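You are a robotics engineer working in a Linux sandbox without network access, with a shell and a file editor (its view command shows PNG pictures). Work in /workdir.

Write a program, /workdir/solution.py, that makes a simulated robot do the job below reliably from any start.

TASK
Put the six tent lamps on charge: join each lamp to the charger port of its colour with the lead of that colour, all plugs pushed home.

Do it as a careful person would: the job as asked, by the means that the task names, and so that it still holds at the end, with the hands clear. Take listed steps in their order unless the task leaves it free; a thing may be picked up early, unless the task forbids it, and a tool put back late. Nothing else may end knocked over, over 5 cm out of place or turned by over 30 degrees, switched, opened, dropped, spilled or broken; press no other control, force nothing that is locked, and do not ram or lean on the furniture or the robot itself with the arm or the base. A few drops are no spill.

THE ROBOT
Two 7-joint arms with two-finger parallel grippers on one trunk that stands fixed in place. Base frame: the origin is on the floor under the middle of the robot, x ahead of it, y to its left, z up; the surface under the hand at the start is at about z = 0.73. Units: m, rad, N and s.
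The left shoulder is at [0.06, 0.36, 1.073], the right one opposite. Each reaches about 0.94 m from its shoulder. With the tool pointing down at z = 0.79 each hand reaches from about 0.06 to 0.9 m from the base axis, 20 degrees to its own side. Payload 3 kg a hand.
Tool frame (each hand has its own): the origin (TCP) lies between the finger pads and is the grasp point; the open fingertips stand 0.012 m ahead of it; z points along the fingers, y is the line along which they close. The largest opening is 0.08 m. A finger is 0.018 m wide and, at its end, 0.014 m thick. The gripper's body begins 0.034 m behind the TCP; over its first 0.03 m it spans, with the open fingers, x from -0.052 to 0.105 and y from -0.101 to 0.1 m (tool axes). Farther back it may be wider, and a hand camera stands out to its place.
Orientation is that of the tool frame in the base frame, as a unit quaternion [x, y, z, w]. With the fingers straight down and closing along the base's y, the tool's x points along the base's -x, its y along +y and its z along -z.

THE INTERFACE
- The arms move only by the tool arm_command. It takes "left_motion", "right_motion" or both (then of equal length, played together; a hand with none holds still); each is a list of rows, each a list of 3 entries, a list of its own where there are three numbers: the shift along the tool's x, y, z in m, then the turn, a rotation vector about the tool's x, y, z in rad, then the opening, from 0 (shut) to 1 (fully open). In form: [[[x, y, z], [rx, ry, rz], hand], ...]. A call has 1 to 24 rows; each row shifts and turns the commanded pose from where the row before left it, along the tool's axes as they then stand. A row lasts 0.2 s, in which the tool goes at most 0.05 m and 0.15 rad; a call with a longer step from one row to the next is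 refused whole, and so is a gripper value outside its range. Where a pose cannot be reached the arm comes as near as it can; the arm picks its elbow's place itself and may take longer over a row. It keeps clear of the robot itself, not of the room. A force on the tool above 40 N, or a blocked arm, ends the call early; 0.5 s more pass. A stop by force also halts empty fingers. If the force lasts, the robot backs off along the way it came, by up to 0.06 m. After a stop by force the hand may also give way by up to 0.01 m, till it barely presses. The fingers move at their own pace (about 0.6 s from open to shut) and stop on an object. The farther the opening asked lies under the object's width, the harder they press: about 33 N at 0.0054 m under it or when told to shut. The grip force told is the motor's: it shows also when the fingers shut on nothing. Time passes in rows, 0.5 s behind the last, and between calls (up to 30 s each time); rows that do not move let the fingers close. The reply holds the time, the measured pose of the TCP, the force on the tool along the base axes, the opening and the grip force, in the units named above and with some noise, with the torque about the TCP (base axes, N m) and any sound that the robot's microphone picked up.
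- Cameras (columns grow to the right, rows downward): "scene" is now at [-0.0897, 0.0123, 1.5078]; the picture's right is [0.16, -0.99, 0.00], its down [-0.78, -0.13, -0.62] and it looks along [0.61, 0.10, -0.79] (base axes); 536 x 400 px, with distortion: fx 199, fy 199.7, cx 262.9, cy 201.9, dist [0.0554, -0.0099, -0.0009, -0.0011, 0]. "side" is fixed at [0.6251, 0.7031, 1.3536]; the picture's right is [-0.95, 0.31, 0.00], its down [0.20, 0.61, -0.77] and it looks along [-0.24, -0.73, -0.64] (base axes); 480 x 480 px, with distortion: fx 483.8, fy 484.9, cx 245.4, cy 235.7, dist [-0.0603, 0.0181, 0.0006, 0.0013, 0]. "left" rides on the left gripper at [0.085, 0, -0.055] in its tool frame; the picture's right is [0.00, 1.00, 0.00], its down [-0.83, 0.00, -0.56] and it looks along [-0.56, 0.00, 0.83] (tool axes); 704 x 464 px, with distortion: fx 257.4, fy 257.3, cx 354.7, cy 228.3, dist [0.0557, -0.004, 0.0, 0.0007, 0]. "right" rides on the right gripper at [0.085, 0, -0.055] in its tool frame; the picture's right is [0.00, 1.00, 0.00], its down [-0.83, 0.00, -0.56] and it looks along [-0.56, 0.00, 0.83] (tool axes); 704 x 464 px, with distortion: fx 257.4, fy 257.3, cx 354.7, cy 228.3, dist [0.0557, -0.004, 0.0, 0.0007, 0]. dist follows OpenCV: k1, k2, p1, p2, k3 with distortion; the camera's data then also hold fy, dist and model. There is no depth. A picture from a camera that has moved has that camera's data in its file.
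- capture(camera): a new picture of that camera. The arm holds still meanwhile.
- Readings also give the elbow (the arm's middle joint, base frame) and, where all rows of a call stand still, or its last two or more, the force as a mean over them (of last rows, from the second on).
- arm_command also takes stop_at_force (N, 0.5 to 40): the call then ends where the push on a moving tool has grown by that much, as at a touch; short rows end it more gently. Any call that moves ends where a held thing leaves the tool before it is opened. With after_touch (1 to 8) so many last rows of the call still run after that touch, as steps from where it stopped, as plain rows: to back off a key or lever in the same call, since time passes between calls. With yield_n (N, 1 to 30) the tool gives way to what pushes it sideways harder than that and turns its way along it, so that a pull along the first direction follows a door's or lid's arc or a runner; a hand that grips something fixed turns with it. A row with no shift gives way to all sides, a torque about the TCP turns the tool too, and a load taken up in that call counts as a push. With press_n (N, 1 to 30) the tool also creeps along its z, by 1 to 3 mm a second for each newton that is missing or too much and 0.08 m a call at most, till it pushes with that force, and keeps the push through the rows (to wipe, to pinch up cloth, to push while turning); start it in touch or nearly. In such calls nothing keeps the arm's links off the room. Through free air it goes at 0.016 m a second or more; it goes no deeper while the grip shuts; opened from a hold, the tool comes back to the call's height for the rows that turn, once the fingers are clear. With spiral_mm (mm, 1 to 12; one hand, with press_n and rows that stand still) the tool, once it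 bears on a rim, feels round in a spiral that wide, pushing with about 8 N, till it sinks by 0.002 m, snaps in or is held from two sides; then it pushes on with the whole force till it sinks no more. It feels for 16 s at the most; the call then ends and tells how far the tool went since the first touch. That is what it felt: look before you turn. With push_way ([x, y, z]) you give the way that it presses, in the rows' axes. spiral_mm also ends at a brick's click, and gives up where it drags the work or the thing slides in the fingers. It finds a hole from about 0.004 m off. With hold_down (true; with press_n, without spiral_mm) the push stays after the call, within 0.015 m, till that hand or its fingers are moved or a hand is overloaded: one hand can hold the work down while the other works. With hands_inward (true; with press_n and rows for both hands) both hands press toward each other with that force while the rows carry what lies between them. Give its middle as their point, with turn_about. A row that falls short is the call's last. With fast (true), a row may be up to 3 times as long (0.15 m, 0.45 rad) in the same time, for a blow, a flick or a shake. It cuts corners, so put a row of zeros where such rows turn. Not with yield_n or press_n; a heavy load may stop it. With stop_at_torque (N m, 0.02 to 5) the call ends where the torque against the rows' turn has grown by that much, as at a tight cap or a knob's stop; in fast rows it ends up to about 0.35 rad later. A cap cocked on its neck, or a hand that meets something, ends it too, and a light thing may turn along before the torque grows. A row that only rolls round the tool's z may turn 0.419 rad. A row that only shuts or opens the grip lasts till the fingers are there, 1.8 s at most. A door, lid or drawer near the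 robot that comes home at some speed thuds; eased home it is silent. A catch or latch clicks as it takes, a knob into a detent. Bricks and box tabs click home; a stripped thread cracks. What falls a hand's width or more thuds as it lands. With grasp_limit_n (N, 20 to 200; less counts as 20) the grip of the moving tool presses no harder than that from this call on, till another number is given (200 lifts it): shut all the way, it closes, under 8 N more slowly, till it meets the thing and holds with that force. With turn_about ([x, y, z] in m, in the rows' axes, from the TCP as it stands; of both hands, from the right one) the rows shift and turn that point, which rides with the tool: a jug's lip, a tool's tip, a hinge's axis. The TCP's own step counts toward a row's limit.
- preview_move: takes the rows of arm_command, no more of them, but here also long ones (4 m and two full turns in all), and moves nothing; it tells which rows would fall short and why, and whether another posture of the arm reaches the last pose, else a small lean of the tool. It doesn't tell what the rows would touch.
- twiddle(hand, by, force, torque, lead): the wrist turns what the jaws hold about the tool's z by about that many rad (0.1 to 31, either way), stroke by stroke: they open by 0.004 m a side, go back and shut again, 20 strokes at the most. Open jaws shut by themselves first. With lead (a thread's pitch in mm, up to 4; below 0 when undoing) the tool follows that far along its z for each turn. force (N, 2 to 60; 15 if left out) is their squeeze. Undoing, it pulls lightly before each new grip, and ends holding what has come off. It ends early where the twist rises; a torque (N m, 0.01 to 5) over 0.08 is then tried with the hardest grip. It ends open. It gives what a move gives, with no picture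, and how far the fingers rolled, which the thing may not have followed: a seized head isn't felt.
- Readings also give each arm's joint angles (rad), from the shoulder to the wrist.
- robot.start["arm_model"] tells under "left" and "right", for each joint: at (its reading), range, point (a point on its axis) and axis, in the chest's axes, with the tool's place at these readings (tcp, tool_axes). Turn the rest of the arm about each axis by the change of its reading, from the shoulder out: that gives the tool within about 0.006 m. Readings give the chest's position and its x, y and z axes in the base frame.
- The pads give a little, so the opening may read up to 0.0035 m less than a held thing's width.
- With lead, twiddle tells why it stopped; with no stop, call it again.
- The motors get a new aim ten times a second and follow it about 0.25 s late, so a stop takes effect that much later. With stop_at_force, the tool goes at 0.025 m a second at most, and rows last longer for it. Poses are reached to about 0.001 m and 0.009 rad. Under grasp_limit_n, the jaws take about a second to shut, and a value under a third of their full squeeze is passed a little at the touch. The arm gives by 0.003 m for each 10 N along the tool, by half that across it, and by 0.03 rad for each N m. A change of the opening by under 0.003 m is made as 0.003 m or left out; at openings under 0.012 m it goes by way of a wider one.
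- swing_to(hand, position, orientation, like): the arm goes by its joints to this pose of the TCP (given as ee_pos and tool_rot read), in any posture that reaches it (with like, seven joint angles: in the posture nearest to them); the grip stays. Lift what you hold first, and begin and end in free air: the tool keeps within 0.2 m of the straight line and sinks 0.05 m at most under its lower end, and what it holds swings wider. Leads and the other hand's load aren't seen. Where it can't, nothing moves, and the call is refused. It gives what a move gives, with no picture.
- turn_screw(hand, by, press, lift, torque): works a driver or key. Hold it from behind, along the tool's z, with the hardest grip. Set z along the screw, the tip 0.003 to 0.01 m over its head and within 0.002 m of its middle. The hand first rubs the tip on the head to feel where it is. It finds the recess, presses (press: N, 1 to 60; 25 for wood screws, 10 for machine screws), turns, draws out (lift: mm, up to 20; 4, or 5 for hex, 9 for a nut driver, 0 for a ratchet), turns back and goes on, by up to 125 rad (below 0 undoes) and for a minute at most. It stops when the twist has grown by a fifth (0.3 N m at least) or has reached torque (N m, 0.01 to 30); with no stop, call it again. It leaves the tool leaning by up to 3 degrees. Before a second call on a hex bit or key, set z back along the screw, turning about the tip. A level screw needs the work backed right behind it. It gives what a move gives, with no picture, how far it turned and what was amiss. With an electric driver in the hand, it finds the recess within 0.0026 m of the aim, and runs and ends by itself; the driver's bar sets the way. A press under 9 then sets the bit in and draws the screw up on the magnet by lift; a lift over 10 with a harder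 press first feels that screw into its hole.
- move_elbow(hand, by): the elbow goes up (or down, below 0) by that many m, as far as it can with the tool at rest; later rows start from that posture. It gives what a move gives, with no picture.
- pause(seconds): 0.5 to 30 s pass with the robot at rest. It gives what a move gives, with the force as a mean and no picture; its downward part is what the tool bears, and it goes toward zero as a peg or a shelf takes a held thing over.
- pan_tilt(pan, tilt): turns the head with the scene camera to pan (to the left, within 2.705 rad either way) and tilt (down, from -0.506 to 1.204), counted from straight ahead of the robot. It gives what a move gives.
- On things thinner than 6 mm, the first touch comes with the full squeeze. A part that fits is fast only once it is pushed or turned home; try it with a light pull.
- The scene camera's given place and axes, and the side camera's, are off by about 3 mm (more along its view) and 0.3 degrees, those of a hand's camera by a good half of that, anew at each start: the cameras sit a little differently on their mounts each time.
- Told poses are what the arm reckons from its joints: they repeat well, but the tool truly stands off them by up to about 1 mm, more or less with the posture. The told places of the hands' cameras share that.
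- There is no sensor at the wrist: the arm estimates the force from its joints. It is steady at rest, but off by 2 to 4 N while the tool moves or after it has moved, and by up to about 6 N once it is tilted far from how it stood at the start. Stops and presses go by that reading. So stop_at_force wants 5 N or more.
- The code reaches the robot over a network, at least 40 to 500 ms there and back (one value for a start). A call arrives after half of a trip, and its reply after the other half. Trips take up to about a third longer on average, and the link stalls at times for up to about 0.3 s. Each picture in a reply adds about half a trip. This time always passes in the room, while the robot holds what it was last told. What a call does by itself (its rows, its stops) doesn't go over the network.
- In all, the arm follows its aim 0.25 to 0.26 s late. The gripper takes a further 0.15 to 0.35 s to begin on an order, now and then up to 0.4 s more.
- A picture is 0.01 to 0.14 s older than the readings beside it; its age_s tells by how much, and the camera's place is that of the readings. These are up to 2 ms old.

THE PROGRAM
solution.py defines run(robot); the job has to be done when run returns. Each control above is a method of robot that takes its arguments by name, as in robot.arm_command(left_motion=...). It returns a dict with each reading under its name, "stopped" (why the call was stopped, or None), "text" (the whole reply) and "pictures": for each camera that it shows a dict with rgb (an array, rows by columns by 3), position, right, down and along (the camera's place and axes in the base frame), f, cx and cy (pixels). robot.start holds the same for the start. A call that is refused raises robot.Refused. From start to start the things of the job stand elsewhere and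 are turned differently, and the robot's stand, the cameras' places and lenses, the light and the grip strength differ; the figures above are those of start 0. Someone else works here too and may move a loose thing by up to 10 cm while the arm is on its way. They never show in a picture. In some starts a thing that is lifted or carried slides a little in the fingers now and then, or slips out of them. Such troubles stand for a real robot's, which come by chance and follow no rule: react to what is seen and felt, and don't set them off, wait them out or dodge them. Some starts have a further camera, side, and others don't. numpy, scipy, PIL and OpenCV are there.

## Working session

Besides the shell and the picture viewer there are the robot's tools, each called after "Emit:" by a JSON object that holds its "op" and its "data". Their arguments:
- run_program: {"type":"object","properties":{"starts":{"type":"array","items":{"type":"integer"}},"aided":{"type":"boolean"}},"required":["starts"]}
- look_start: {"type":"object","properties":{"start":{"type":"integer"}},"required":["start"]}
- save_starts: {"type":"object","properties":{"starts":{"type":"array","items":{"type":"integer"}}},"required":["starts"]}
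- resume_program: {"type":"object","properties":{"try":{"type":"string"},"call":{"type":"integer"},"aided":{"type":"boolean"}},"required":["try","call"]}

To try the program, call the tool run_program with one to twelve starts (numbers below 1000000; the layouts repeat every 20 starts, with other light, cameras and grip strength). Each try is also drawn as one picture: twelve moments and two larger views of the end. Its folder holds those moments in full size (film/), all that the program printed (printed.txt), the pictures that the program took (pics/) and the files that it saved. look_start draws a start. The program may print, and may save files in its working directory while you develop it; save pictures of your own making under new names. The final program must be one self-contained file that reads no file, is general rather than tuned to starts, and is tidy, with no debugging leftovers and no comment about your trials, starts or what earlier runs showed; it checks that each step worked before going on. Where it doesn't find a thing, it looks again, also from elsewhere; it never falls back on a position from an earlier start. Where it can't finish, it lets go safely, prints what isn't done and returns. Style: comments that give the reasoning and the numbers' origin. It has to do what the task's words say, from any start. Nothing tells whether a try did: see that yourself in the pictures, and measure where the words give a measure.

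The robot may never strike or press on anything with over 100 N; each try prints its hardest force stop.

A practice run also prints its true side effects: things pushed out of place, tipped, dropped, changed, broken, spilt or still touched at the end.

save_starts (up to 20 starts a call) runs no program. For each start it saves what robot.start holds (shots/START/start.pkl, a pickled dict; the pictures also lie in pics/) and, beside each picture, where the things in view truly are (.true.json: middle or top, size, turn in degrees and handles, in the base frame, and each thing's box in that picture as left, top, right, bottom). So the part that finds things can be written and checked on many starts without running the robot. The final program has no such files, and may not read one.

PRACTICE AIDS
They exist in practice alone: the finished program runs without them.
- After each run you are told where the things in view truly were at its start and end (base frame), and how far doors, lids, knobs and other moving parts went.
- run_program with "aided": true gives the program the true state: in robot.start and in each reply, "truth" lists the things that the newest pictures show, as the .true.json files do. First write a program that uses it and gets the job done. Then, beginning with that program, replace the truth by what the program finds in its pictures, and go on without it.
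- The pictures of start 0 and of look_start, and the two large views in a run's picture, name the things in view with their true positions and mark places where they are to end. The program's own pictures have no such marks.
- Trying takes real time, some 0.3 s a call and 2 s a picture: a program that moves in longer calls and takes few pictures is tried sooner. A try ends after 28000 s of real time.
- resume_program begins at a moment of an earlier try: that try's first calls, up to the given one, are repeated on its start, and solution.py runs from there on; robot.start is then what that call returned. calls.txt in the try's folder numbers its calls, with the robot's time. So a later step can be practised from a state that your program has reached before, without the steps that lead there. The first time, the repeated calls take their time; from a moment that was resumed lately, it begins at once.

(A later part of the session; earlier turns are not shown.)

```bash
POOR = 9            # from here on, look from elsewhere before making the step
STUCK = 11          # from here on, leave a half-joined lead and begin another one
HOPELESS = 16       # from here on, don't try


def cheapest(options):
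    return min(options, key=lambda option: option.cost, default=None)


def least_cost(options):
    return min((option.cost for option in options), default=np.inf)


class Planner:
    """Rates the steps that could be made on a map of the table. An option names its step, its hand, the hole that it
    serves (key) and the place where it begins (at)."""

    def __init__(self, rig, scene):
        self.rig, self.scene = rig, scene
        self.tried = []                                       # options not to repeat on a lead that has not moved
        self.spots = {colour: [] for colour in COLOURS}       # where each lead's free plug has been laid

    def strain(self, hand, pose):
        """A cost for poses near the ends of the arm's reach, or with the wrist turned far outward."""
        stretch = self.rig.stretch(hand, pose)
        if not FOLDED + 0.005 < stretch < REACH:
            return np.inf
        return (ramp(stretch, 0.55, REACH) + ramp(-stretch, -0.3, -FOLDED)
                + 1.5 * ramp(SIDE[hand] * pose[3], 100 * DEG, 140 * DEG))

    def hole_strain(self, hand, key):
        return self.strain(hand, upright(USUAL_HOLD, self.scene.holes[key] - PIN * UP))

    def taking(self, point, yaw, key):
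        """The least strain with which a hand could take a plug from here to its hole."""
        return min(self.strain(hand, plug_grasp(hand, point, yaw, LEANS[1])) + self.hole_strain(hand, key)
                   for hand in SIDE)

    def history(self, hand, key, point):
        """A cost for trying this lead again within a finger's width of the same place; half for the other hand."""
        return sum(3 if hand == earlier.hand else 1.5 for earlier in self.tried
                   if earlier.key[1] == key[1] and np.linalg.norm((earlier.at - point)[:2]) < 0.015)

    def plug_options(self, table, plugs, key):
        """Ways to take a plug: straight down on it, or along the table from in front of its pin, which pushes a
        neighbouring plug back out of the way."""
        leads, others, blocks = table.leads(), table.leads(without=key[1]), self.scene.blocks()
        lumps = table.lumps(leads)
        cables = leads * (cv2.dilate(lumps, np.ones((5, 5), np.uint8)) < 0.3)
        for plug, run_up in itertools.product(plugs, (0, RUN_UP)):
            # The open fingers stand 10 to 24 mm to each side. A cable is in the way only under their tips, a plug
            # under their slanting sides too, and anything that lies on the plug would be gripped with it.
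            landing = plug.point + run_up * heading(plug.yaw)
            clutter = (5 * table.share(leads, landing, plug.yaw, (-0.01, 0.006), (0.0115, 0.025))
                       + 8 * table.share(lumps, landing, plug.yaw, (-0.02, 0.013), (0.0115, 0.026))
                       + 10 * table.share(others, plug.point, plug.yaw, (-RELIEF, BODY - 0.002), (0, 0.006)))
            if run_up:      # sliding fingers would sweep cables along
                clutter += 0.7 + 10 * table.share(cables, plug.point, plug.yaw, (-0.01, run_up), (0.008, 0.025))
            partner = next((other.point for other in plugs if other is not plug), plug.point)
            for hand, lean in itertools.product(SIDE, LEANS):
                grasps = [plug_grasp(hand, point, plug.yaw, lean) for point in (plug.point, landing)]
                gap = min(room(grasp, blocks) for grasp in grasps)
                if gap > CLEARANCE:
                    cost = (max(self.strain(hand, grasp) for grasp in grasps) + self.hole_strain(hand, key)
                            + self.history(hand, key, landing) + clutter + 2 * (1 - plug.quality)
                            + LEANS[0] - lean + 0.5 * ramp(-gap, -0.025, 0))
                    yield Record(cost=cost, step='connect', hand=hand, key=key, at=landing, plug=plug, lean=lean,
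                                 run_up=run_up, partner=partner)

    def rake_options(self, table, plugs, key):
        """Ways to push a plug into the open, square to its cable and 16 to 41 mm behind its strain relief, where the
        cable is stiff enough to take the plug along."""
        plan, leads, blocks = table.plan, table.leads(), self.scene.blocks()
        others = ndimage.binary_dilation(table.others(key[1]), iterations=8).astype(np.float32)
        for plug, (point, yaw), side in itertools.product(plugs, table.cable_points(key[1]), (1, -1)):
            forward = heading(plug.yaw)
            behind, aside = (plug.point - point) @ forward, np.cross(forward, plug.point - point)[2]
            if not 0.04 < behind < 0.065 or abs(aside) > 0.3 * behind:
                continue
            way = plug.yaw + wrapped(2 * (yaw - plug.yaw)) / 2 + side * np.pi / 2
            start = point - RAKE_GAP * heading(way)
            clutter = 20 * table.share(leads, start - 0.005 * heading(way), way, (-0.006, 0.006), (0, 0.015))
            for far in (0.04, 0.06, 0.08, 0.1, 0.12):
                # This half of the lead swings about its bend, 0.2 m behind the plug, which turns the plug as on a
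                # radius of 0.3 m. It would shove along whatever lies in the swept triangle.
                end, turn = plug.point + far * heading(way), plug.yaw + side * far / 0.3
                pin, bend = plug.point + PIN_TIP * forward, plug.point - 0.2 * forward
                swept = np.linspace(np.linspace(pin, pin + (far + 0.015) * heading(way), 12), bend, 20)[:15]
                partners = [other.point - plug.point for other in plugs if other is not plug]
                shoved = plan.sample(others, swept).max() + any(
                    to @ heading(way) > 0 and np.linalg.norm(to) < far + 0.04 for to in partners)
                cost = (1.5 + clutter + 3 * far + min(self.taking(end, turn, key), POOR) + 4 * shoved
                        + 6 * ramp(-plan.at(table.inland, end), -0.08, -0.03))
                if cost > HOPELESS - 4:
                    continue
                cost += 4 * ramp(-room(plug_grasp('left', end, turn, LEANS[0]), blocks), -0.03, 0.01)
                for hand in SIDE:
                    pose = tips_at(hand, start, way + np.pi, AWAY)
                    if hand_gap(pose, blocks, 0) > CLEARANCE:
                        effort = self.strain(hand, pose) + self.history(hand, key, point) + 0.2 * abs(pose[3])
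                        yield Record(cost=cost + effort, step='rake', hand=hand, key=key, at=point, way=way, far=far)

    def cable_options(self, table, plugs, key):
        """Ways to lift a lead by its cable, which may run through the jaws up to 58 degrees askew. The plugs then
        land less surely than a raked one, so this costs 2 more than a rake. Only the 30 best are kept."""
        leads, blocks, rated = table.leads(), self.scene.blocks(), []
        for point, yaw in table.cable_points(key[1]):
            # The shorter of the two hanging ends is at least as long as the way to the nearest plug.
            shorter = min((np.linalg.norm(point - plug.point) - RELIEF for plug in plugs), default=0.02)
            if shorter < 0.01:
                continue
            second_strand = table.share(leads, point, yaw, (-0.005, 0.005), (0.005, 0.012))
            for askew in np.radians([0, 25, -25, 42, -42, 58, -58]):
                clutter = 8 * (second_strand + table.share(leads, point, yaw + askew, (-0.007, 0.007), (0.011, 0.029)))
                for hand, turn, pitch in itertools.product(SIDE, (0, np.pi), (-12 * DEG, AWAY)):
                    grasp = tips_at(hand, point - 0.0005 * UP, yaw + askew + turn, pitch)       # just on the table
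                    cost = (3.5 + self.strain(hand, grasp) + self.history(hand, key, point) + clutter
                            + 1.2 * askew ** 2 + 0.2 * abs(grasp[3]) + 0.5 * abs(pitch) + 0.5 * ramp(-shorter, -0.2, 0))
                    rated.append(Record(cost=cost, step='move_lead', hand=hand, key=key, at=point, grasp=grasp,
                                        length=CABLE_LENGTH - shorter))
        rated = sorted((option for option in rated if np.isfinite(option.cost)), key=lambda option: option.cost)
        gaps = ((hand_gap(option.grasp, blocks, CABLE_OPENING), option) for option in rated)
        for gap, option in itertools.islice((pair for pair in gaps if pair[0] > CLEARANCE), 30):
            option.cost += ramp(-gap, -0.02, 0)
            yield option

    def first_end_options(self, table, colour):
        """Ways to begin a lead. Its port comes first: the heavy charger holds the lead while the other end is fetched,
        where a lamp could be pulled over. A lead that lies under others would drag them along, so it waits.

        Where leads are woven, one has to come out from under. Its bend stays a hook, so the best plug is one from
        which more than half of the lead lies bare; moving it by the cable is the worst."""
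        key, plugs, lie = ('port', colour), table.plugs(colour, 2), table.lie(colour)
        options = list(self.plug_options(table, plugs, key))
        if lie.covered:
            for option in options:
                option.cost += 3 * ramp(-lie.bare_from(option.plug.point), -0.6, -0.4) + self.way_out(option, lie).cost
        if least_cost(options) > EASY:
            for option in itertools.chain(self.rake_options(table, plugs, key), self.cable_options(table, plugs, key)):
                option.cost += 2 * lie.touched + 4 * bool(lie.covered)
                options.append(option)
        laying = {hand: self.free_spot(table, colour, hand).cost for hand in {option.hand for option in options}}
        for option in options:
            option.cost += (1.5 + 0.5 * lie.covered) * bool(lie.covered) + laying[option.hand]
        return options

    def second_end_options(self, table, key):
        """Ways to finish a lead. Another one that lies across it would be carried onto the lamps. Laying it again is
        two extra steps, and grows dearer with each time that it has been laid."""
        plugs, covered = table.plugs(key[1], 1), bool(table.lie(key[1]).covered)
        options = list(self.plug_options(table, plugs, key))
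        for option in options:
            option.cost += 6 * covered
        if key[0] == 'lamp':
            port = self.scene.holes[mate(key)]
            for hand in SIDE:
                cost = (3 + 1.5 * len(self.spots[key[1]]) + self.hole_strain(hand, mate(key))
                        + self.history(hand, key, port))
                options.append(Record(cost=cost, step='lay_again', hand=hand, key=mate(key), at=port,
                                      partner=plugs[0].point if plugs else port))
        return options

    def next_step(self, table):
        """The cheapest step, or None. A lead with one end plugged in is finished first, as it lies on top."""
        holes, filled = self.scene.holes, self.scene.filled
        wanted = [key for key in HOLES if key not in filled and key in holes and mate(key) in holes]
        options = [option for key in wanted if mate(key) in filled for option in self.second_end_options(table, key)]
        if least_cost(options) > STUCK:
            options = [option for key in wanted if key[0] == 'port' and mate(key) not in filled
                       for option in self.first_end_options(table, key[1])]
        return cheapest(option for option in options if option.cost < HOPELESS)

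    def way_out(self, option, lie):
        """The place to which a covered lead is drawn before it is lifted: along the middle of the strip between the
        table's edge and the row, away from its other plug, and by its whole length if the hand can reach so far."""
        middle = self.scene.middle
        for far in np.linspace(0.42, 0, 8):
            point = np.array([np.clip(lie.centre[0], middle[0] - 0.19, middle[0] - 0.13),
                              option.partner[1] + np.copysign(far, lie.centre[1] - option.partner[1]), TABLE + 0.1])
            if abs(point[1] - middle[1]) < 0.55 and self.rig.stretch(option.hand, pose_at(point - HANG)) < REACH - 0.02:
                break
        return Record(cost=8 * (0.42 - far), point=point)

    def free_spot(self, table, colour, hand):
        """A place for this hand to lay a plug, from which either hand can take it to its lamp.

        About 0.2 m before the port leaves the leaning hand room beside the row. The spot lies well to one side: from
        straight in front, the cable would loop over the hand and hang across its own hole. The cable draws the plug
        about 25 mm toward the port. A side and a place that have been used for this lead count against it."""
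        port, blocks, crowd, spots = self.scene.holes['port', colour], self.scene.blocks(), table.crowd(colour), []
        for ahead, aside, side in itertools.product((0.19, 0.205, 0.22), (0.13, 0.155, 0.18), (1, -1)):
            point, yaw = np.array([port[0] - ahead, port[1] + side * aside, LYING]), np.arctan2(side * aside, -ahead)
            lying = point - 0.025 * heading(yaw)
            used = sum(2 * (earlier.side == side) + (np.linalg.norm(point - earlier.point) < 0.04)
                       for earlier in self.spots[colour])
            cost = (min(self.taking(lying, yaw, ('lamp', colour)), 5)
                    + min(self.strain(hand, pose_at(point - HANG + 0.03 * UP)), 3)
                    + 1.5 * ramp(-room(plug_grasp(hand, lying, yaw, LEANS[1]), blocks), -0.04, 0)
                    + 2 * ramp(-table.plan.at(table.inland, point), -0.055, -0.015)
                    + 10 * table.plan.at(crowd, lying) + 0.7 * used + 3 * abs(aside - 0.15))
            spots.append(Record(cost=cost, point=point, yaw=yaw, side=side))
        return cheapest(spots)

    def free_line(self, table, colour, hand, length):
        """The ends of a line for this hand to lay a whole lead along, its plugs toward the middle.

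        The plugs land up to 45 mm to either side of it. At 0.175 m before the row that leaves room for the palm
        beside the row, and keeps the lead from sliding over the table's edge."""
        crowd, origin = table.crowd(colour), np.append(self.scene.middle[:2] - [0.175, 0], TABLE)

        def cost(points):       # other leads matter most at the end where the plugs land
            grasp = plug_grasp(hand, points[0], -SIDE[hand] * np.pi / 2, LEANS[0])
            busy = np.average(table.plan.sample(crowd, points), weights=range(len(points), 0, -1))
            return 10 * busy + min(self.strain(hand, grasp), 3)

        line = min((origin + SIDE[hand] * np.linspace([0, start, 0], [0, start + length, 0], 8)
                    for start in (0.08, 0.12, 0.04, 0.16, 0.0, 0.2, -0.04)), key=cost)
        return line[0], line[-1]
EOF
python3 - <<'EOF'
p='/workdir/src/f_grasps.py';s=open(p).read()
s=s.replace("# From a level hand that holds","RAKE_GAP = 0.006        # from a cable's middle to the fingertips that come down beside it\n# From a level hand that holds")
open(p,'w').write(s)
EOF
cat > src/i_job.py <<'EOF'


# -------------------------------------------------------------------------------------------------------------- doing

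OVER_ALL = TABLE + 0.24     # the TCP is clear of the cables that arch over the lamps
AT_LATCH = 0.005            # how far a pin goes in before the latch resists
# Where the pin tries for its hole, which catches it from 2 mm off. The jaws centre the plug along y, so the doubt is
# mostly along x.
PECKS = 0.003 * np.array([(0, 0, 0), (1, 0, 0), (-1, 0, 0), (2, 0, 0), (-2, 0, 0), (0, 1, 0), (0, -1, 0),
                          (1, 1, 0), (1, -1, 0), (-1, -1, 0), (-1, 1, 0), (3, 0, 0)])
ROUNDS = 3 * len(HOLES)     # for each plug: a step to prepare, one to connect and one to spare


class Job:
    """The steps, and the loop that chooses and makes them."""

    def __init__(self, robot):
        self.rig = Rig(robot)
        self.scene = Scene(self.rig)
        self.planner = Planner(self.rig, self.scene)
        self.holding = None         # the widths that the working hand may read while it holds something
        self.hold = USUAL_HOLD      # how the held plug sits in it
        self.to_press = set()       # the keys of plugs that are to be pushed once more
        self.loose = set()          # the keys of plugs that stand in their holes but have not snapped home

    # ---- taking hold

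    def approach(self, hand, pose, opening):
        """Come down to a pose from above, while the other hand makes room."""
        rig, other = self.rig, OTHER[hand]
        rig.opening[hand] = opening
        above = rig.in_reach(hand, shifted(pose, (OVER_ALL - pose[2]) * UP))
        must(rig.move_both({other: [parked(other)], hand: [above, pose]}), 'the hand could not get there')

    def feel_to(self, hand, grasp):
        """Go the last of the way to a grasp at 10 mm a second. A touch within 5 mm of it is the table."""
        rig = self.rig
        if not rig.move(hand, grasp, step=0.002, stop_at_force=TOUCH):
            must(np.linalg.norm((rig.pose(hand) - grasp)[:3]) < 0.005, 'something is under the fingers')
            rig.move_by(hand, 0.0005 * UP)        # so that the fingers don't scrape as they close

    def feel_down(self, hand, grasp, distance=0.02):
        """Begin to feel from higher than a plug is thick."""
        must(self.rig.move(hand, backed_off(grasp, distance)), 'the hand could not get down')
        self.feel_to(hand, grasp)

    def close(self, hand, widths):
        """Close, and check by the width what the jaws have."""
        width = self.rig.grip(hand, 0)
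        must(any(low < width < high for low, high in widths), 'the jaws closed on the wrong width')
        self.holding = widths

    def pick_plug(self, option):
        """Take a lying plug. It is looked at from close by, and again between the fingers, because someone may have
        moved it and because the hand can shift it by its cable on the way there."""
        rig, scene, hand, plug = self.rig, self.scene, option.hand, option.plug

        def grasp(ahead=0.0):
            pose = plug_grasp(hand, plug.point + ahead * heading(plug.yaw), plug.yaw, option.lean)
            pose[3] = rig.aim[hand][3] + wrapped(pose[3] - rig.aim[hand][3])
            return pose

        self.approach(hand, backed_off(plug_grasp(hand, plug.point, plug.yaw, option.lean), 0.065), PLUG_OPENING)
        plug = scene.same_plug(hand, plug, 0.012)       # farther off, the room round it has to be judged anew
        must(plug, 'the plug is not where it was')
        self.feel_down(hand, grasp(option.run_up))
        if option.run_up:
            self.feel_to(hand, shifted(grasp(), 0.0005 * UP))
        for _ in range(2):
            before, now = plug, scene.same_plug(hand, plug, 0.03 if option.run_up else 0.02)
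            # In the fingers' shadow a poor fit misleads, but by no more than 4 mm.
            if now and (now.quality > 0.82 or np.linalg.norm(now.point - plug.point) > 0.005):
                plug = now
            if np.linalg.norm(plug.point - before.point) < 0.0025:      # within the room that the fingertips have
                break
            if option.run_up:
                self.feel_to(hand, shifted(grasp(), 0.0005 * UP))
            else:
                rig.move_by(hand, 0.004 * UP)
                self.feel_down(hand, grasp(), 0.005)
        self.close(hand, PLUG_WIDTHS)
        self.hold = hold_of(plug.point, plug.yaw, rig.pose(hand))

    # ---- carrying

    def carry(self, hand, *way, smooth=False, step=0.045):
        """Move with something in the jaws, and check that it is still there."""
        rig = self.rig
        way = [rig.in_reach(hand, pose) for pose in way]
        done = rig.glide(hand, *way) if smooth else rig.move(hand, *way, step=step)
        must(rig.width(hand) > self.holding[0][0], 'the lead slipped out')
        must(done, 'the hand was held up')

    def lift(self, hand, height, **options):
        self.carry(hand, shifted(self.rig.aim[hand], height * UP), **options)

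    def lift_out(self, option, table):
        """Lift the held plug till the whole lead hangs free."""
        hand, middle, lie = option.hand, self.scene.middle, table.lie(option.key[1])
        self.lift(hand, 0.1)        # the palm is then over the lamps and free to turn
        if lie.covered:
            # Lifted on the spot, it would stand the other lead on end, to topple over the table's edge.
            top = pose_at(self.planner.way_out(option, lie).point - HANG)
            self.carry(hand, pose_at([*top[:2], OVER_ALL]), step=0.02)
        else:
            # Straight up from the other plug, so as not to drag the other leads, but well clear of edge and row.
            ahead = np.clip(option.partner[0], middle[0] - 0.21, middle[0] - 0.12)
            top = pose_at([ahead, option.partner[1], TABLE + 0.03] - HANG)
        self.carry(hand, top, smooth=True)

    def lay_out(self, hand, key, table):
        """Lay the plug that hangs from the hand on a clear spot, and go on to the port. Gives the pose in which the
        lead hung over that spot."""
        port, spot = self.scene.holes[key], self.planner.free_spot(table, key[1], hand)
        self.planner.spots[key[1]].append(spot)
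        touch = pose_at([*spot.point[:2], TABLE] - HANG)
        hanging = shifted(touch, 0.03 * UP)
        self.carry(hand, hanging, smooth=True)
        # The plug lands slowly on its pin. Going down and halfway to the port then lays it with its pin outward.
        self.carry(hand, shifted(touch, -0.01 * UP), step=0.004)
        self.carry(hand, shifted(touch, (port - spot.point) * [0.5, 0.4, 0] - 0.15 * UP), step=0.02)
        self.rig.swing_out_elbow(hand)
        self.carry(hand, upright(self.hold, port + [-0.02, 0.05 * spot.side, 0.075]), step=0.03)
        return hanging

    def to_port(self, option, table):
        """Plug the held end into its port. Where the cable has come to lie across the port, lay it another way."""
        hand, key = option.hand, option.key
        self.lift_out(option, table)
        for tries_left in (2, 1, 0):
            hanging = self.lay_out(hand, key, table)
            if self.sight_hole(hand, key) or not tries_left:
                break
            self.lift(hand, 0.1)
            self.carry(hand, hanging, smooth=True)
        self.plug_in(hand, key)

    def to_lamp(self, hand, key):
        """Take the second plug over the row, so that the slack falls behind it, clear of the open holes. The way
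        stays within 0.35 m of the port, so the cable is never taut."""
        port, lamp, start = self.scene.holes[mate(key)], self.scene.holes[key], self.rig.aim[hand]
        self.carry(hand, shifted(start, 0.1 * UP), pose_at([port[0] - 0.12, (start[1] + port[1]) / 2, TABLE + 0.34]))
        self.rig.swing_out_elbow(hand)
        between = 0.6 * port + 0.4 * lamp
        way = [between + 0.29 * UP, between + [0.11, 0, 0.24]]
        for _ in range(3):      # coming from behind once more draws a cable off the hole
            way += [lamp + [0.1, 0, 0.11], lamp + 0.09 * UP]
            self.carry(hand, *(upright(self.hold, place) for place in way), step=0.03)
            if self.sight_hole(hand, key):
                break
            way, lamp = way[-1:], self.scene.holes[key]
        self.plug_in(hand, key)

    def put_down(self, hand, colour, table):
        """Lower the held plug onto a clear spot, lying as it was taken."""
        rig, spot = self.rig, self.planner.free_spot(table, colour, hand)
        pose = shifted(plug_grasp(hand, spot.point, spot.yaw, self.hold.lean), 0.003 * UP)
        rig.rise(hand, OVER_ALL)
        rig.move(hand, shifted(pose, 0.2 * UP), shifted(pose, 0.015 * UP))
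        rig.move(hand, pose, step=0.004, stop_at_force=TOUCH)

    def drop_cable(self, hand, colour):
        """Let go of a cable just over the table. It can stay hanging on top of a pad, so the jaws open wide and the
        hand looks at itself: drawn on the table's plane, a cable so near the camera is thicker than a plug, and covers
        more than twice the 900 mm2 of the lead's two plugs."""
        rig, low = self.rig, self.rig.aim[hand]
        self.holding = None
        rig.grip(hand, FULL_OPENING)
        for along in SIDE[hand] * np.array([-0.16, 0.16, -0.16]):
            rig.move(hand, shifted(low, 0.1 * UP), rig.in_reach(hand, pose_at(low[:3] + 0.22 * UP, 0, 45 * DEG)))
            table = self.scene.table_map([rig.look(hand)])
            if table.lumps(table.layers[colour]).sum() * table.plan.cell ** 2 < 0.002:
                return
            low = shifted(low, [0, along, 0])     # brought straight down, the lead could topple over the edge
            rig.move(hand, rig.in_reach(hand, low), step=0.02)

    # ---- plugging in

    def sight_hole(self, hand, key):
        """Hover over the hole, high enough to see it past the pin, and tell whether it is there and bare: a cable
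        across it would be caught under the plug. If it has been moved, follow it."""
        holes = self.scene.holes
        for _ in range(3):
            self.carry(hand, upright(self.hold, holes[key] + 0.055 * UP), step=0.03)
            view = self.rig.look(hand)
            pixel = find_holes(view, self.scene.grey[hand]).get(key)
            if pixel is None:
                break
            # So flat a view fixes y to 1 mm, as the survey does, but x only to 10 mm.
            off = view.on_plane(pixel, FACE[key[0]]) - holes[key]
            if abs(off[0]) < 0.014 and abs(off[1]) < 0.004:
                holes[key] = holes[key] + off * [0, 0.5, 0]
                return True
            holes[key] = holes[key] + off
        return False

    def feel_for_hole(self, hand, key):
        """Get the pin into the hole; gives the height of the hand with the tip level with the face.

        A lamp stands loose in its rack and would rock along with a pin that rubs over it, so the pin only dabs. A
        touch 10 mm beside the hole tells where the face is, even if the plug has slid in the fingers."""
        rig, level = self.rig, upright(self.hold, self.scene.holes[key])
        beside = shifted(level, [-0.01, 0, 0])
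        self.carry(hand, shifted(beside, 0.01 * UP), step=0.02)
        rig.move(hand, shifted(beside, -0.012 * UP), step=0.002, stop_at_force=TOUCH)
        must(rig.reading['stopped'], f'the {key[0]} was not felt')
        must(abs(rig.pose(hand)[2] - level[2]) < 0.007, 'the plug sits wrongly in the fingers')
        level[2] = rig.pose(hand)[2]
        for offset in PECKS:
            # Asked 5 mm down, the pin goes 3 mm into the hole, or stays on the face with 12 N. The poses are doubled
            # so that the arm, which follows a row late, doesn't cut the corners.
            lifted, above = rig.aim[hand].copy(), shifted(level, offset + 0.003 * UP)
            lifted[2] = above[2]
            dab = lifted, lifted, above, above, shifted(above, -0.008 * UP)
            must(rig.move(hand, *dab, step=0.004), 'the hand was held up')
            if rig.pose(hand)[2] < level[2] - 0.0017:
                return level[2]
        raise Setback('the pin did not find the hole')

    def push(self, hand, rest):
        """Push down till the latch snaps, and once more to seat the plug; tells whether it snapped. Each 3 mm of aim
        add 6 N, so the push ends at 32 N at the most, which is enough for any push fit.

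        A side force jams the pin, so the hand gives way by the arm's own 0.15 mm a newton to what passes the 3 N by
        which the reading may be off. The force counts from the reading at rest."""
        rig, since = self.rig, len(self.rig.sounds)
        for _ in range(8):
            force = rig.force(hand) - rest
            shift = 0.00015 * (force - force.clip(-3, 3)) * [1, 1, 0] - 0.003 * UP
            if force[2] > (14 if rig.heard('snap', since) else 26) or not rig.move_by(hand, shift):
                break
        rig.move(hand, rig.pose(hand))      # take the force off
        return rig.heard('snap', since)

    def reach_standing(self, hand, key):
        """Bring the open hand in front of a plug that stands in its hole."""
        rig, grasp = self.rig, upright(USUAL_HOLD, self.scene.holes[key] - PIN * UP)
        self.approach(hand, pose_at(grasp[:3] + [-0.12, 0, 0.2]), STANDING_OPENING)
        rig.swing_out_elbow(hand)
        must(rig.move(hand, shifted(grasp, BACK_OUT + 0.01 * UP), shifted(grasp, 0.4 * BACK_OUT)),
             'the hand could not get there')

    def grip_standing(self, hand, key, depth):
        """Close on a plug that stands so deep in its hole; gives the force reading before that."""
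        rig, self.hold = self.rig, USUAL_HOLD
        must(rig.move(hand, upright(self.hold, self.scene.holes[key] - depth * UP), step=0.01), 'the hand was held up')
        rest = rig.force(hand)
        self.close(hand, PLUG_WIDTHS)
        return rest

    def let_go(self, hand):
        self.holding = None
        self.rig.grip(hand, STANDING_OPENING)

    def pull_out(self, hand):
        """Draw the held plug out of a port. Its pop is no sign that another plug came loose."""
        since = len(self.rig.sounds)
        self.lift(hand, 0.025, step=0.005)
        del self.rig.sounds[since:]

    def leave_standing(self, hand, key):
        self.scene.filled.add(key)
        self.let_go(hand)
        self.rig.move_by(hand, BACK_OUT)

    def plug_in(self, hand, key):
        """Stand the held plug in its hole and push it home: it has to snap, and to sink by its pin's length."""
        rig = self.rig
        rest = rig.force(hand)
        face = self.feel_for_hole(hand, key)
        home = self.push(hand, rest) and rig.pose(hand)[2] < face - PIN + 0.001
        for _ in range(2):
            if not home:
                # The plug is askew, or the fingertips have met the face. Let go, it stands straight in the hole and
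                # can be taken anew; lifted, it would take a lamp along.
                self.let_go(hand)
                home = self.push(hand, self.grip_standing(hand, key, AT_LATCH))
        if home:
            self.loose.discard(key)
        elif key[0] == 'port':
            self.pull_out(hand)
            raise Setback('the plug did not go home')
        else:
            self.loose.add(key)
            self.to_press.add(key)
        self.leave_standing(hand, key)

    # ---- the steps

    def connect(self, option, table):
        self.pick_plug(option)
        if mate(option.key) in self.scene.filled:
            self.to_lamp(option.hand, option.key)
        else:
            self.to_port(option, table)

    def lay_again(self, option, table):
        """The free plug can't be taken: pull the other one out of its port and lay the lead anew."""
        self.reach_standing(option.hand, option.key)
        self.grip_standing(option.hand, option.key, PIN)
        self.scene.filled.remove(option.key)
        self.pull_out(option.hand)
        self.to_port(option, table)

    def rake(self, option, table):
        """No plug can be taken where it lies: push one into the open with the shut fingertips. The hand leans away
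        from the row as it comes down, then straightens, which lifts its camera over what lies ahead."""
        rig, hand, way = self.rig, option.hand, heading(option.way)

        def at(distance, height, pitch=AWAY):
            return tips_at(hand, option.at + distance * way + height * UP, option.way + np.pi, pitch)

        self.approach(hand, at(-RAKE_GAP, 0.07), 0)
        start = shifted(at(-RAKE_GAP, 0), self.scene.cable_shift(hand, option.key[1], option.at))
        # The tips must neither scrape nor pass over the middle of the cable, 2 mm up. The arm's pose is too unsure
        # for that, so the height comes from a touch on the table.
        must(rig.move(hand, backed_off(start, 0.02)), 'the hand could not get down')
        rig.move(hand, start, shifted(start, -0.003 * UP), step=0.002, stop_at_force=TOUCH)
        height = rig.pose(hand)[2] - start[2] + 0.0008
        must(height < 0.0035, 'something is under the fingers')
        rig.move(hand, shifted(start, height * UP))
        stroke = at(0.01, height), at(0.04, height, -8 * DEG), at(option.far, height, -8 * DEG)
        pushed = rig.move(hand, *stroke, step=0.005, stop_at_force=1.5 * TOUCH)
        back = shifted(rig.aim[hand], -0.003 * way)       # off the cable, which would ride up with the fingers
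        rig.move(hand, back, shifted(back, 0.06 * UP), step=0.015)
        must(pushed, 'the rake was held up')
        self.planner.tried.append(option)     # in case the next map shows the lead where it was

    def move_lead(self, option, table):
        """No plug can be taken where it lies: lift the lead by its cable and lay it out in the open. Its lower plug
        lands slowly. The hand then goes sideways by less than it goes down, so that nothing is dragged."""
        hand, colour, length = option.hand, option.key[1], option.length
        first, last = self.planner.free_line(table, colour, hand, 0.7 * length)
        self.approach(hand, shifted(option.grasp, 0.07 * UP), CABLE_OPENING)
        self.feel_down(hand, shifted(option.grasp, self.scene.cable_shift(hand, colour, option.at)))
        self.close(hand, CABLE_WIDTHS)
        touch = pose_at(first + (length + PIN_TIP + RELIEF + 0.003) * UP)
        self.lift(hand, 0.12)
        self.carry(hand, shifted(touch, 0.04 * UP), smooth=True)
        self.carry(hand, shifted(touch, -0.02 * UP), step=0.006)
        self.carry(hand, pose_at(last + 0.026 * UP), step=0.025)      # the fingertips stop a plug's thickness up
        self.drop_cable(hand, colour)

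    def press_again(self, option, table):
        """Push on a plug that may not be home. It is taken halfway between the latch and home, which suits both."""
        hand, key = option.hand, option.key
        self.to_press.remove(key)
        self.reach_standing(hand, key)
        if self.push(hand, self.grip_standing(hand, key, (AT_LATCH + PIN) / 2)):
            self.loose.discard(key)
        self.leave_standing(hand, key)

    # ---- the whole job

    def withdraw(self, hand, colour, table):
        """End a step, however it went: nothing in the jaws, both arms up and in their first posture."""
        rig, middle = self.rig, self.scene.middle
        if self.holding == PLUG_WIDTHS and rig.width(hand) > PLUG_WIDTHS[0][0]:
            self.put_down(hand, colour, table)
        self.holding = None
        if rig.opening[hand] == 0:
            rig.grip(hand, CABLE_OPENING)
        rig.rise(hand, OVER_ALL + 0.04)       # a swing may sink by 0.05 m
        rig.opening[hand] = PLUG_OPENING
        for each in (hand, OTHER[hand]):      # on the way to the next look, and two palms' widths apart
            rig.settle(each, pose_at([middle[0] - 0.12, middle[1] + 0.22 * SIDE[each], OVER_ALL + 0.06], 0, 15 * DEG))

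    def choose(self, views):
        """The next step and the map it was chosen on. If none is good, look from nearer the table's edge too, and
        then from farther to the sides."""
        scene = self.scene
        for elsewhere in (((-0.15, 0), 0.14), ((-0.1, 0), 0.36), None):
            scene.review_holes(views[-2:])
            table = scene.table_map(views)
            option = self.planner.next_step(table)
            if not elsewhere or len(scene.filled) == len(HOLES) or option and option.cost < POOR:
                break
            views = views + scene.look_down(*elsewhere)
        if option is None and self.to_press & scene.filled:
            key = min(self.to_press & scene.filled)
            hand = min(SIDE, key=lambda hand: self.planner.hole_strain(hand, key))
            option = Record(step='press_again', hand=hand, key=key, at=scene.holes[key])
        return option, table

    def work(self):
        scene = self.scene
        views = scene.find_row()
        for _ in range(ROUNDS):
            option, table = self.choose(views)
            if option is None:
                return
            since, failed = len(self.rig.sounds), False
            try:
                getattr(self, option.step)(option, table)
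            except Setback as setback:
                print(f'{option.key[1]} lead: {setback}')
                self.planner.tried.append(option)
                failed = True
            finally:
                self.withdraw(option.hand, option.key[1], table)
            if failed:                            # a lamp or the charger may have been moved
                scene.review_holes(scene.look_at_row())
            if self.rig.heard('pop', since):      # the sound of a plug that leaves its latch
                self.to_press |= scene.filled
            views = scene.look_down()

    def undone(self):
        for kind, colour in HOLES:
            if (kind, colour) not in self.scene.filled:
                yield f'no plug in the {colour} {kind}'
            elif (kind, colour) in self.loose:
                yield f'the plug in the {colour} {kind} has not snapped home'


def run(robot):
    job = Job(robot)
    try:
        job.work()
    except Exception as error:      # whatever ends the work, the hands are cleared and the state is told
        print(f'Stopped: {error}')
    job.rig.move_both({hand: [parked(hand)] for hand in SIDE})
    print('\n'.join(f'Not done: {what}.' for what in job.undone()) or 'All six lamps are on charge.')
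EOF
python3 - <<'EOF'
p='/workdir/src/f_grasps.py';s=open(p).read()
s=s.replace("# What the shut jaws read.","""# At a standing plug, the open fingers have to fit between its neighbours, 36 mm to each side. They leave it this way.
STANDING_OPENING = 0.022
BACK_OUT = np.array([-0.05, 0.0, 0.02])
# What the shut jaws read.""")
open(p,'w').write(s)
EOF
cat src/*.py > dev/final.py; python3 -m pyflakes dev/final.py 2>&1 | head; awk 'length>120{print FILENAME": "FNR": "length}' src/*.py; wc -l dev/final.py; cat dev/lib.py; cat dev/t36.py
```

```text
python3.13: No module named pyflakes
src/g_scene.py: 34: 121
1532 dev/final.py
import glob,pickle,sys,os,json
sys.path.insert(0,'/workdir/dev')
for _f in sorted(glob.glob('/workdir/src/[a-y]_*.py')): exec(compile(open(_f).read(),_f,'exec'))
from mont import mont
np.set_printoptions(precision=4,suppress=True,linewidth=200)
def pkview(f):
    p=pickle.load(open(f,'rb'));v=View(p,p['hand'],np.array(p['tcp']),Rotation.from_quat(p['quat']).as_matrix(),p['width']);v.truth=p.get('truth');return v
def save(ims,cols=1,name='a',sc=1):
    ims=[np.clip(i,0,255).astype(np.uint8) for i in ims];ims=[(i[:,:,::-1] if i.ndim==3 else np.dstack([i]*3)) for i in ims]
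    m=mont(ims,cols)
    if sc!=1: m=cv2.resize(m,None,fx=sc,fy=sc,interpolation=cv2.INTER_AREA if sc<1 else cv2.INTER_CUBIC)
    cv2.imwrite(f'/workdir/dev/{name}.png',m)
RUNS=sorted(glob.glob('/workdir/runs/008_*'),key=lambda s:int(s.split('start')[1]))
def truth_plugs(run):
    s=int(run.split('start')[1].split('/')[0])%20;T={}
    for c in ['scene','left','right','side']:
        for t in json.load(open(f'/workdir/shots/{s}/pics/000_{c}.true.json'))['things']:
            if 'plug' in t['name']: T[tuple(t['centre'])]=t['name'].split()[0]
    return [(c,np.array(p)) for p,c in T.items()]
def log(*a): print(*a)
def rundir(r): return glob.glob(f'/workdir/runs/{r}')[0] if 'start' in r else glob.glob(f'/workdir/runs/{r}_*')[0]
def numbers(r, kind='v'): return sorted(int(f[-8:-4]) for f in glob.glob(rundir(r) + f'/{kind}[0-9]*.pkl'))
def loadview(r, n, mount=None):
    p = pickle.load(open(f'{rundir(r)}/v{n:04d}.pkl', 'rb'))
    pic = dict(rgb=p['rgb'], f=p['focal'][0], fy=p['focal'][1], cx=p['centre'][0], cy=p['centre'][1], dist=p['dist'], position=p['told'][0], right=p['told'][1][0], down=p['told'][1][1], along=p['told'][1][2])
    v = View(pic, p['hand'], p['tool'], p['tool_axes'], p['opening']); v.remount(p['mount'] if mount is None else mount[p['hand']]); v.number = n
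    return v
def loadstate(r, n): return pickle.load(open(f'{rundir(r)}/s{n:04d}.pkl', 'rb'))
class FakeRobot:
    def __init__(s): s.start = pickle.load(open('/workdir/shots/0/start.pkl', 'rb'))
def loadjob(r, n):
    j = Job(FakeRobot()); s = loadstate(r, n); j.rig.mount = s.pop('mount'); s.pop('posture'); j.__dict__.update(s); j.failures = [f for f in j.failures if not isinstance(f, tuple)]; j.spots = {c: [p for p in v if isinstance(p, Record)] for c, v in j.spots.items()}
    return j, [loadview(r, k, j.rig.mount) for k in [k for k in numbers(r) if k <= n][-2:]]
from lib import *
import time
for r,n in [('026_start59',262),('026_start55',332),('026_start55',417),('026_start56',187),('026_start56',342),('026_start50',330),('026_start44',199),('026_start44',346),('026_start57',262),('026_start46',204),('026_start54',261),('026_start54',12),('026_start51',12),('026_start52',45),('026_start55',43),('025_start53',389),('025_start59',266)]:
    n=min(numbers(r,'s'),key=lambda k:abs(k-n)); j,v=loadjob(r,n); t=j.table_map(v); t0=time.time(); o=j.next_step(t); t0=time.time()-t0
    print(r,n,'->',o.step.__name__,o.hand,o.key,round(o.cost,2),(o.at-j.middle)[:2].round(3),round(t0,1),*([round(wrapped(o.way)/DEG),o.far] if hasattr(o,'far') else [getattr(o,'run_up','')]))
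```

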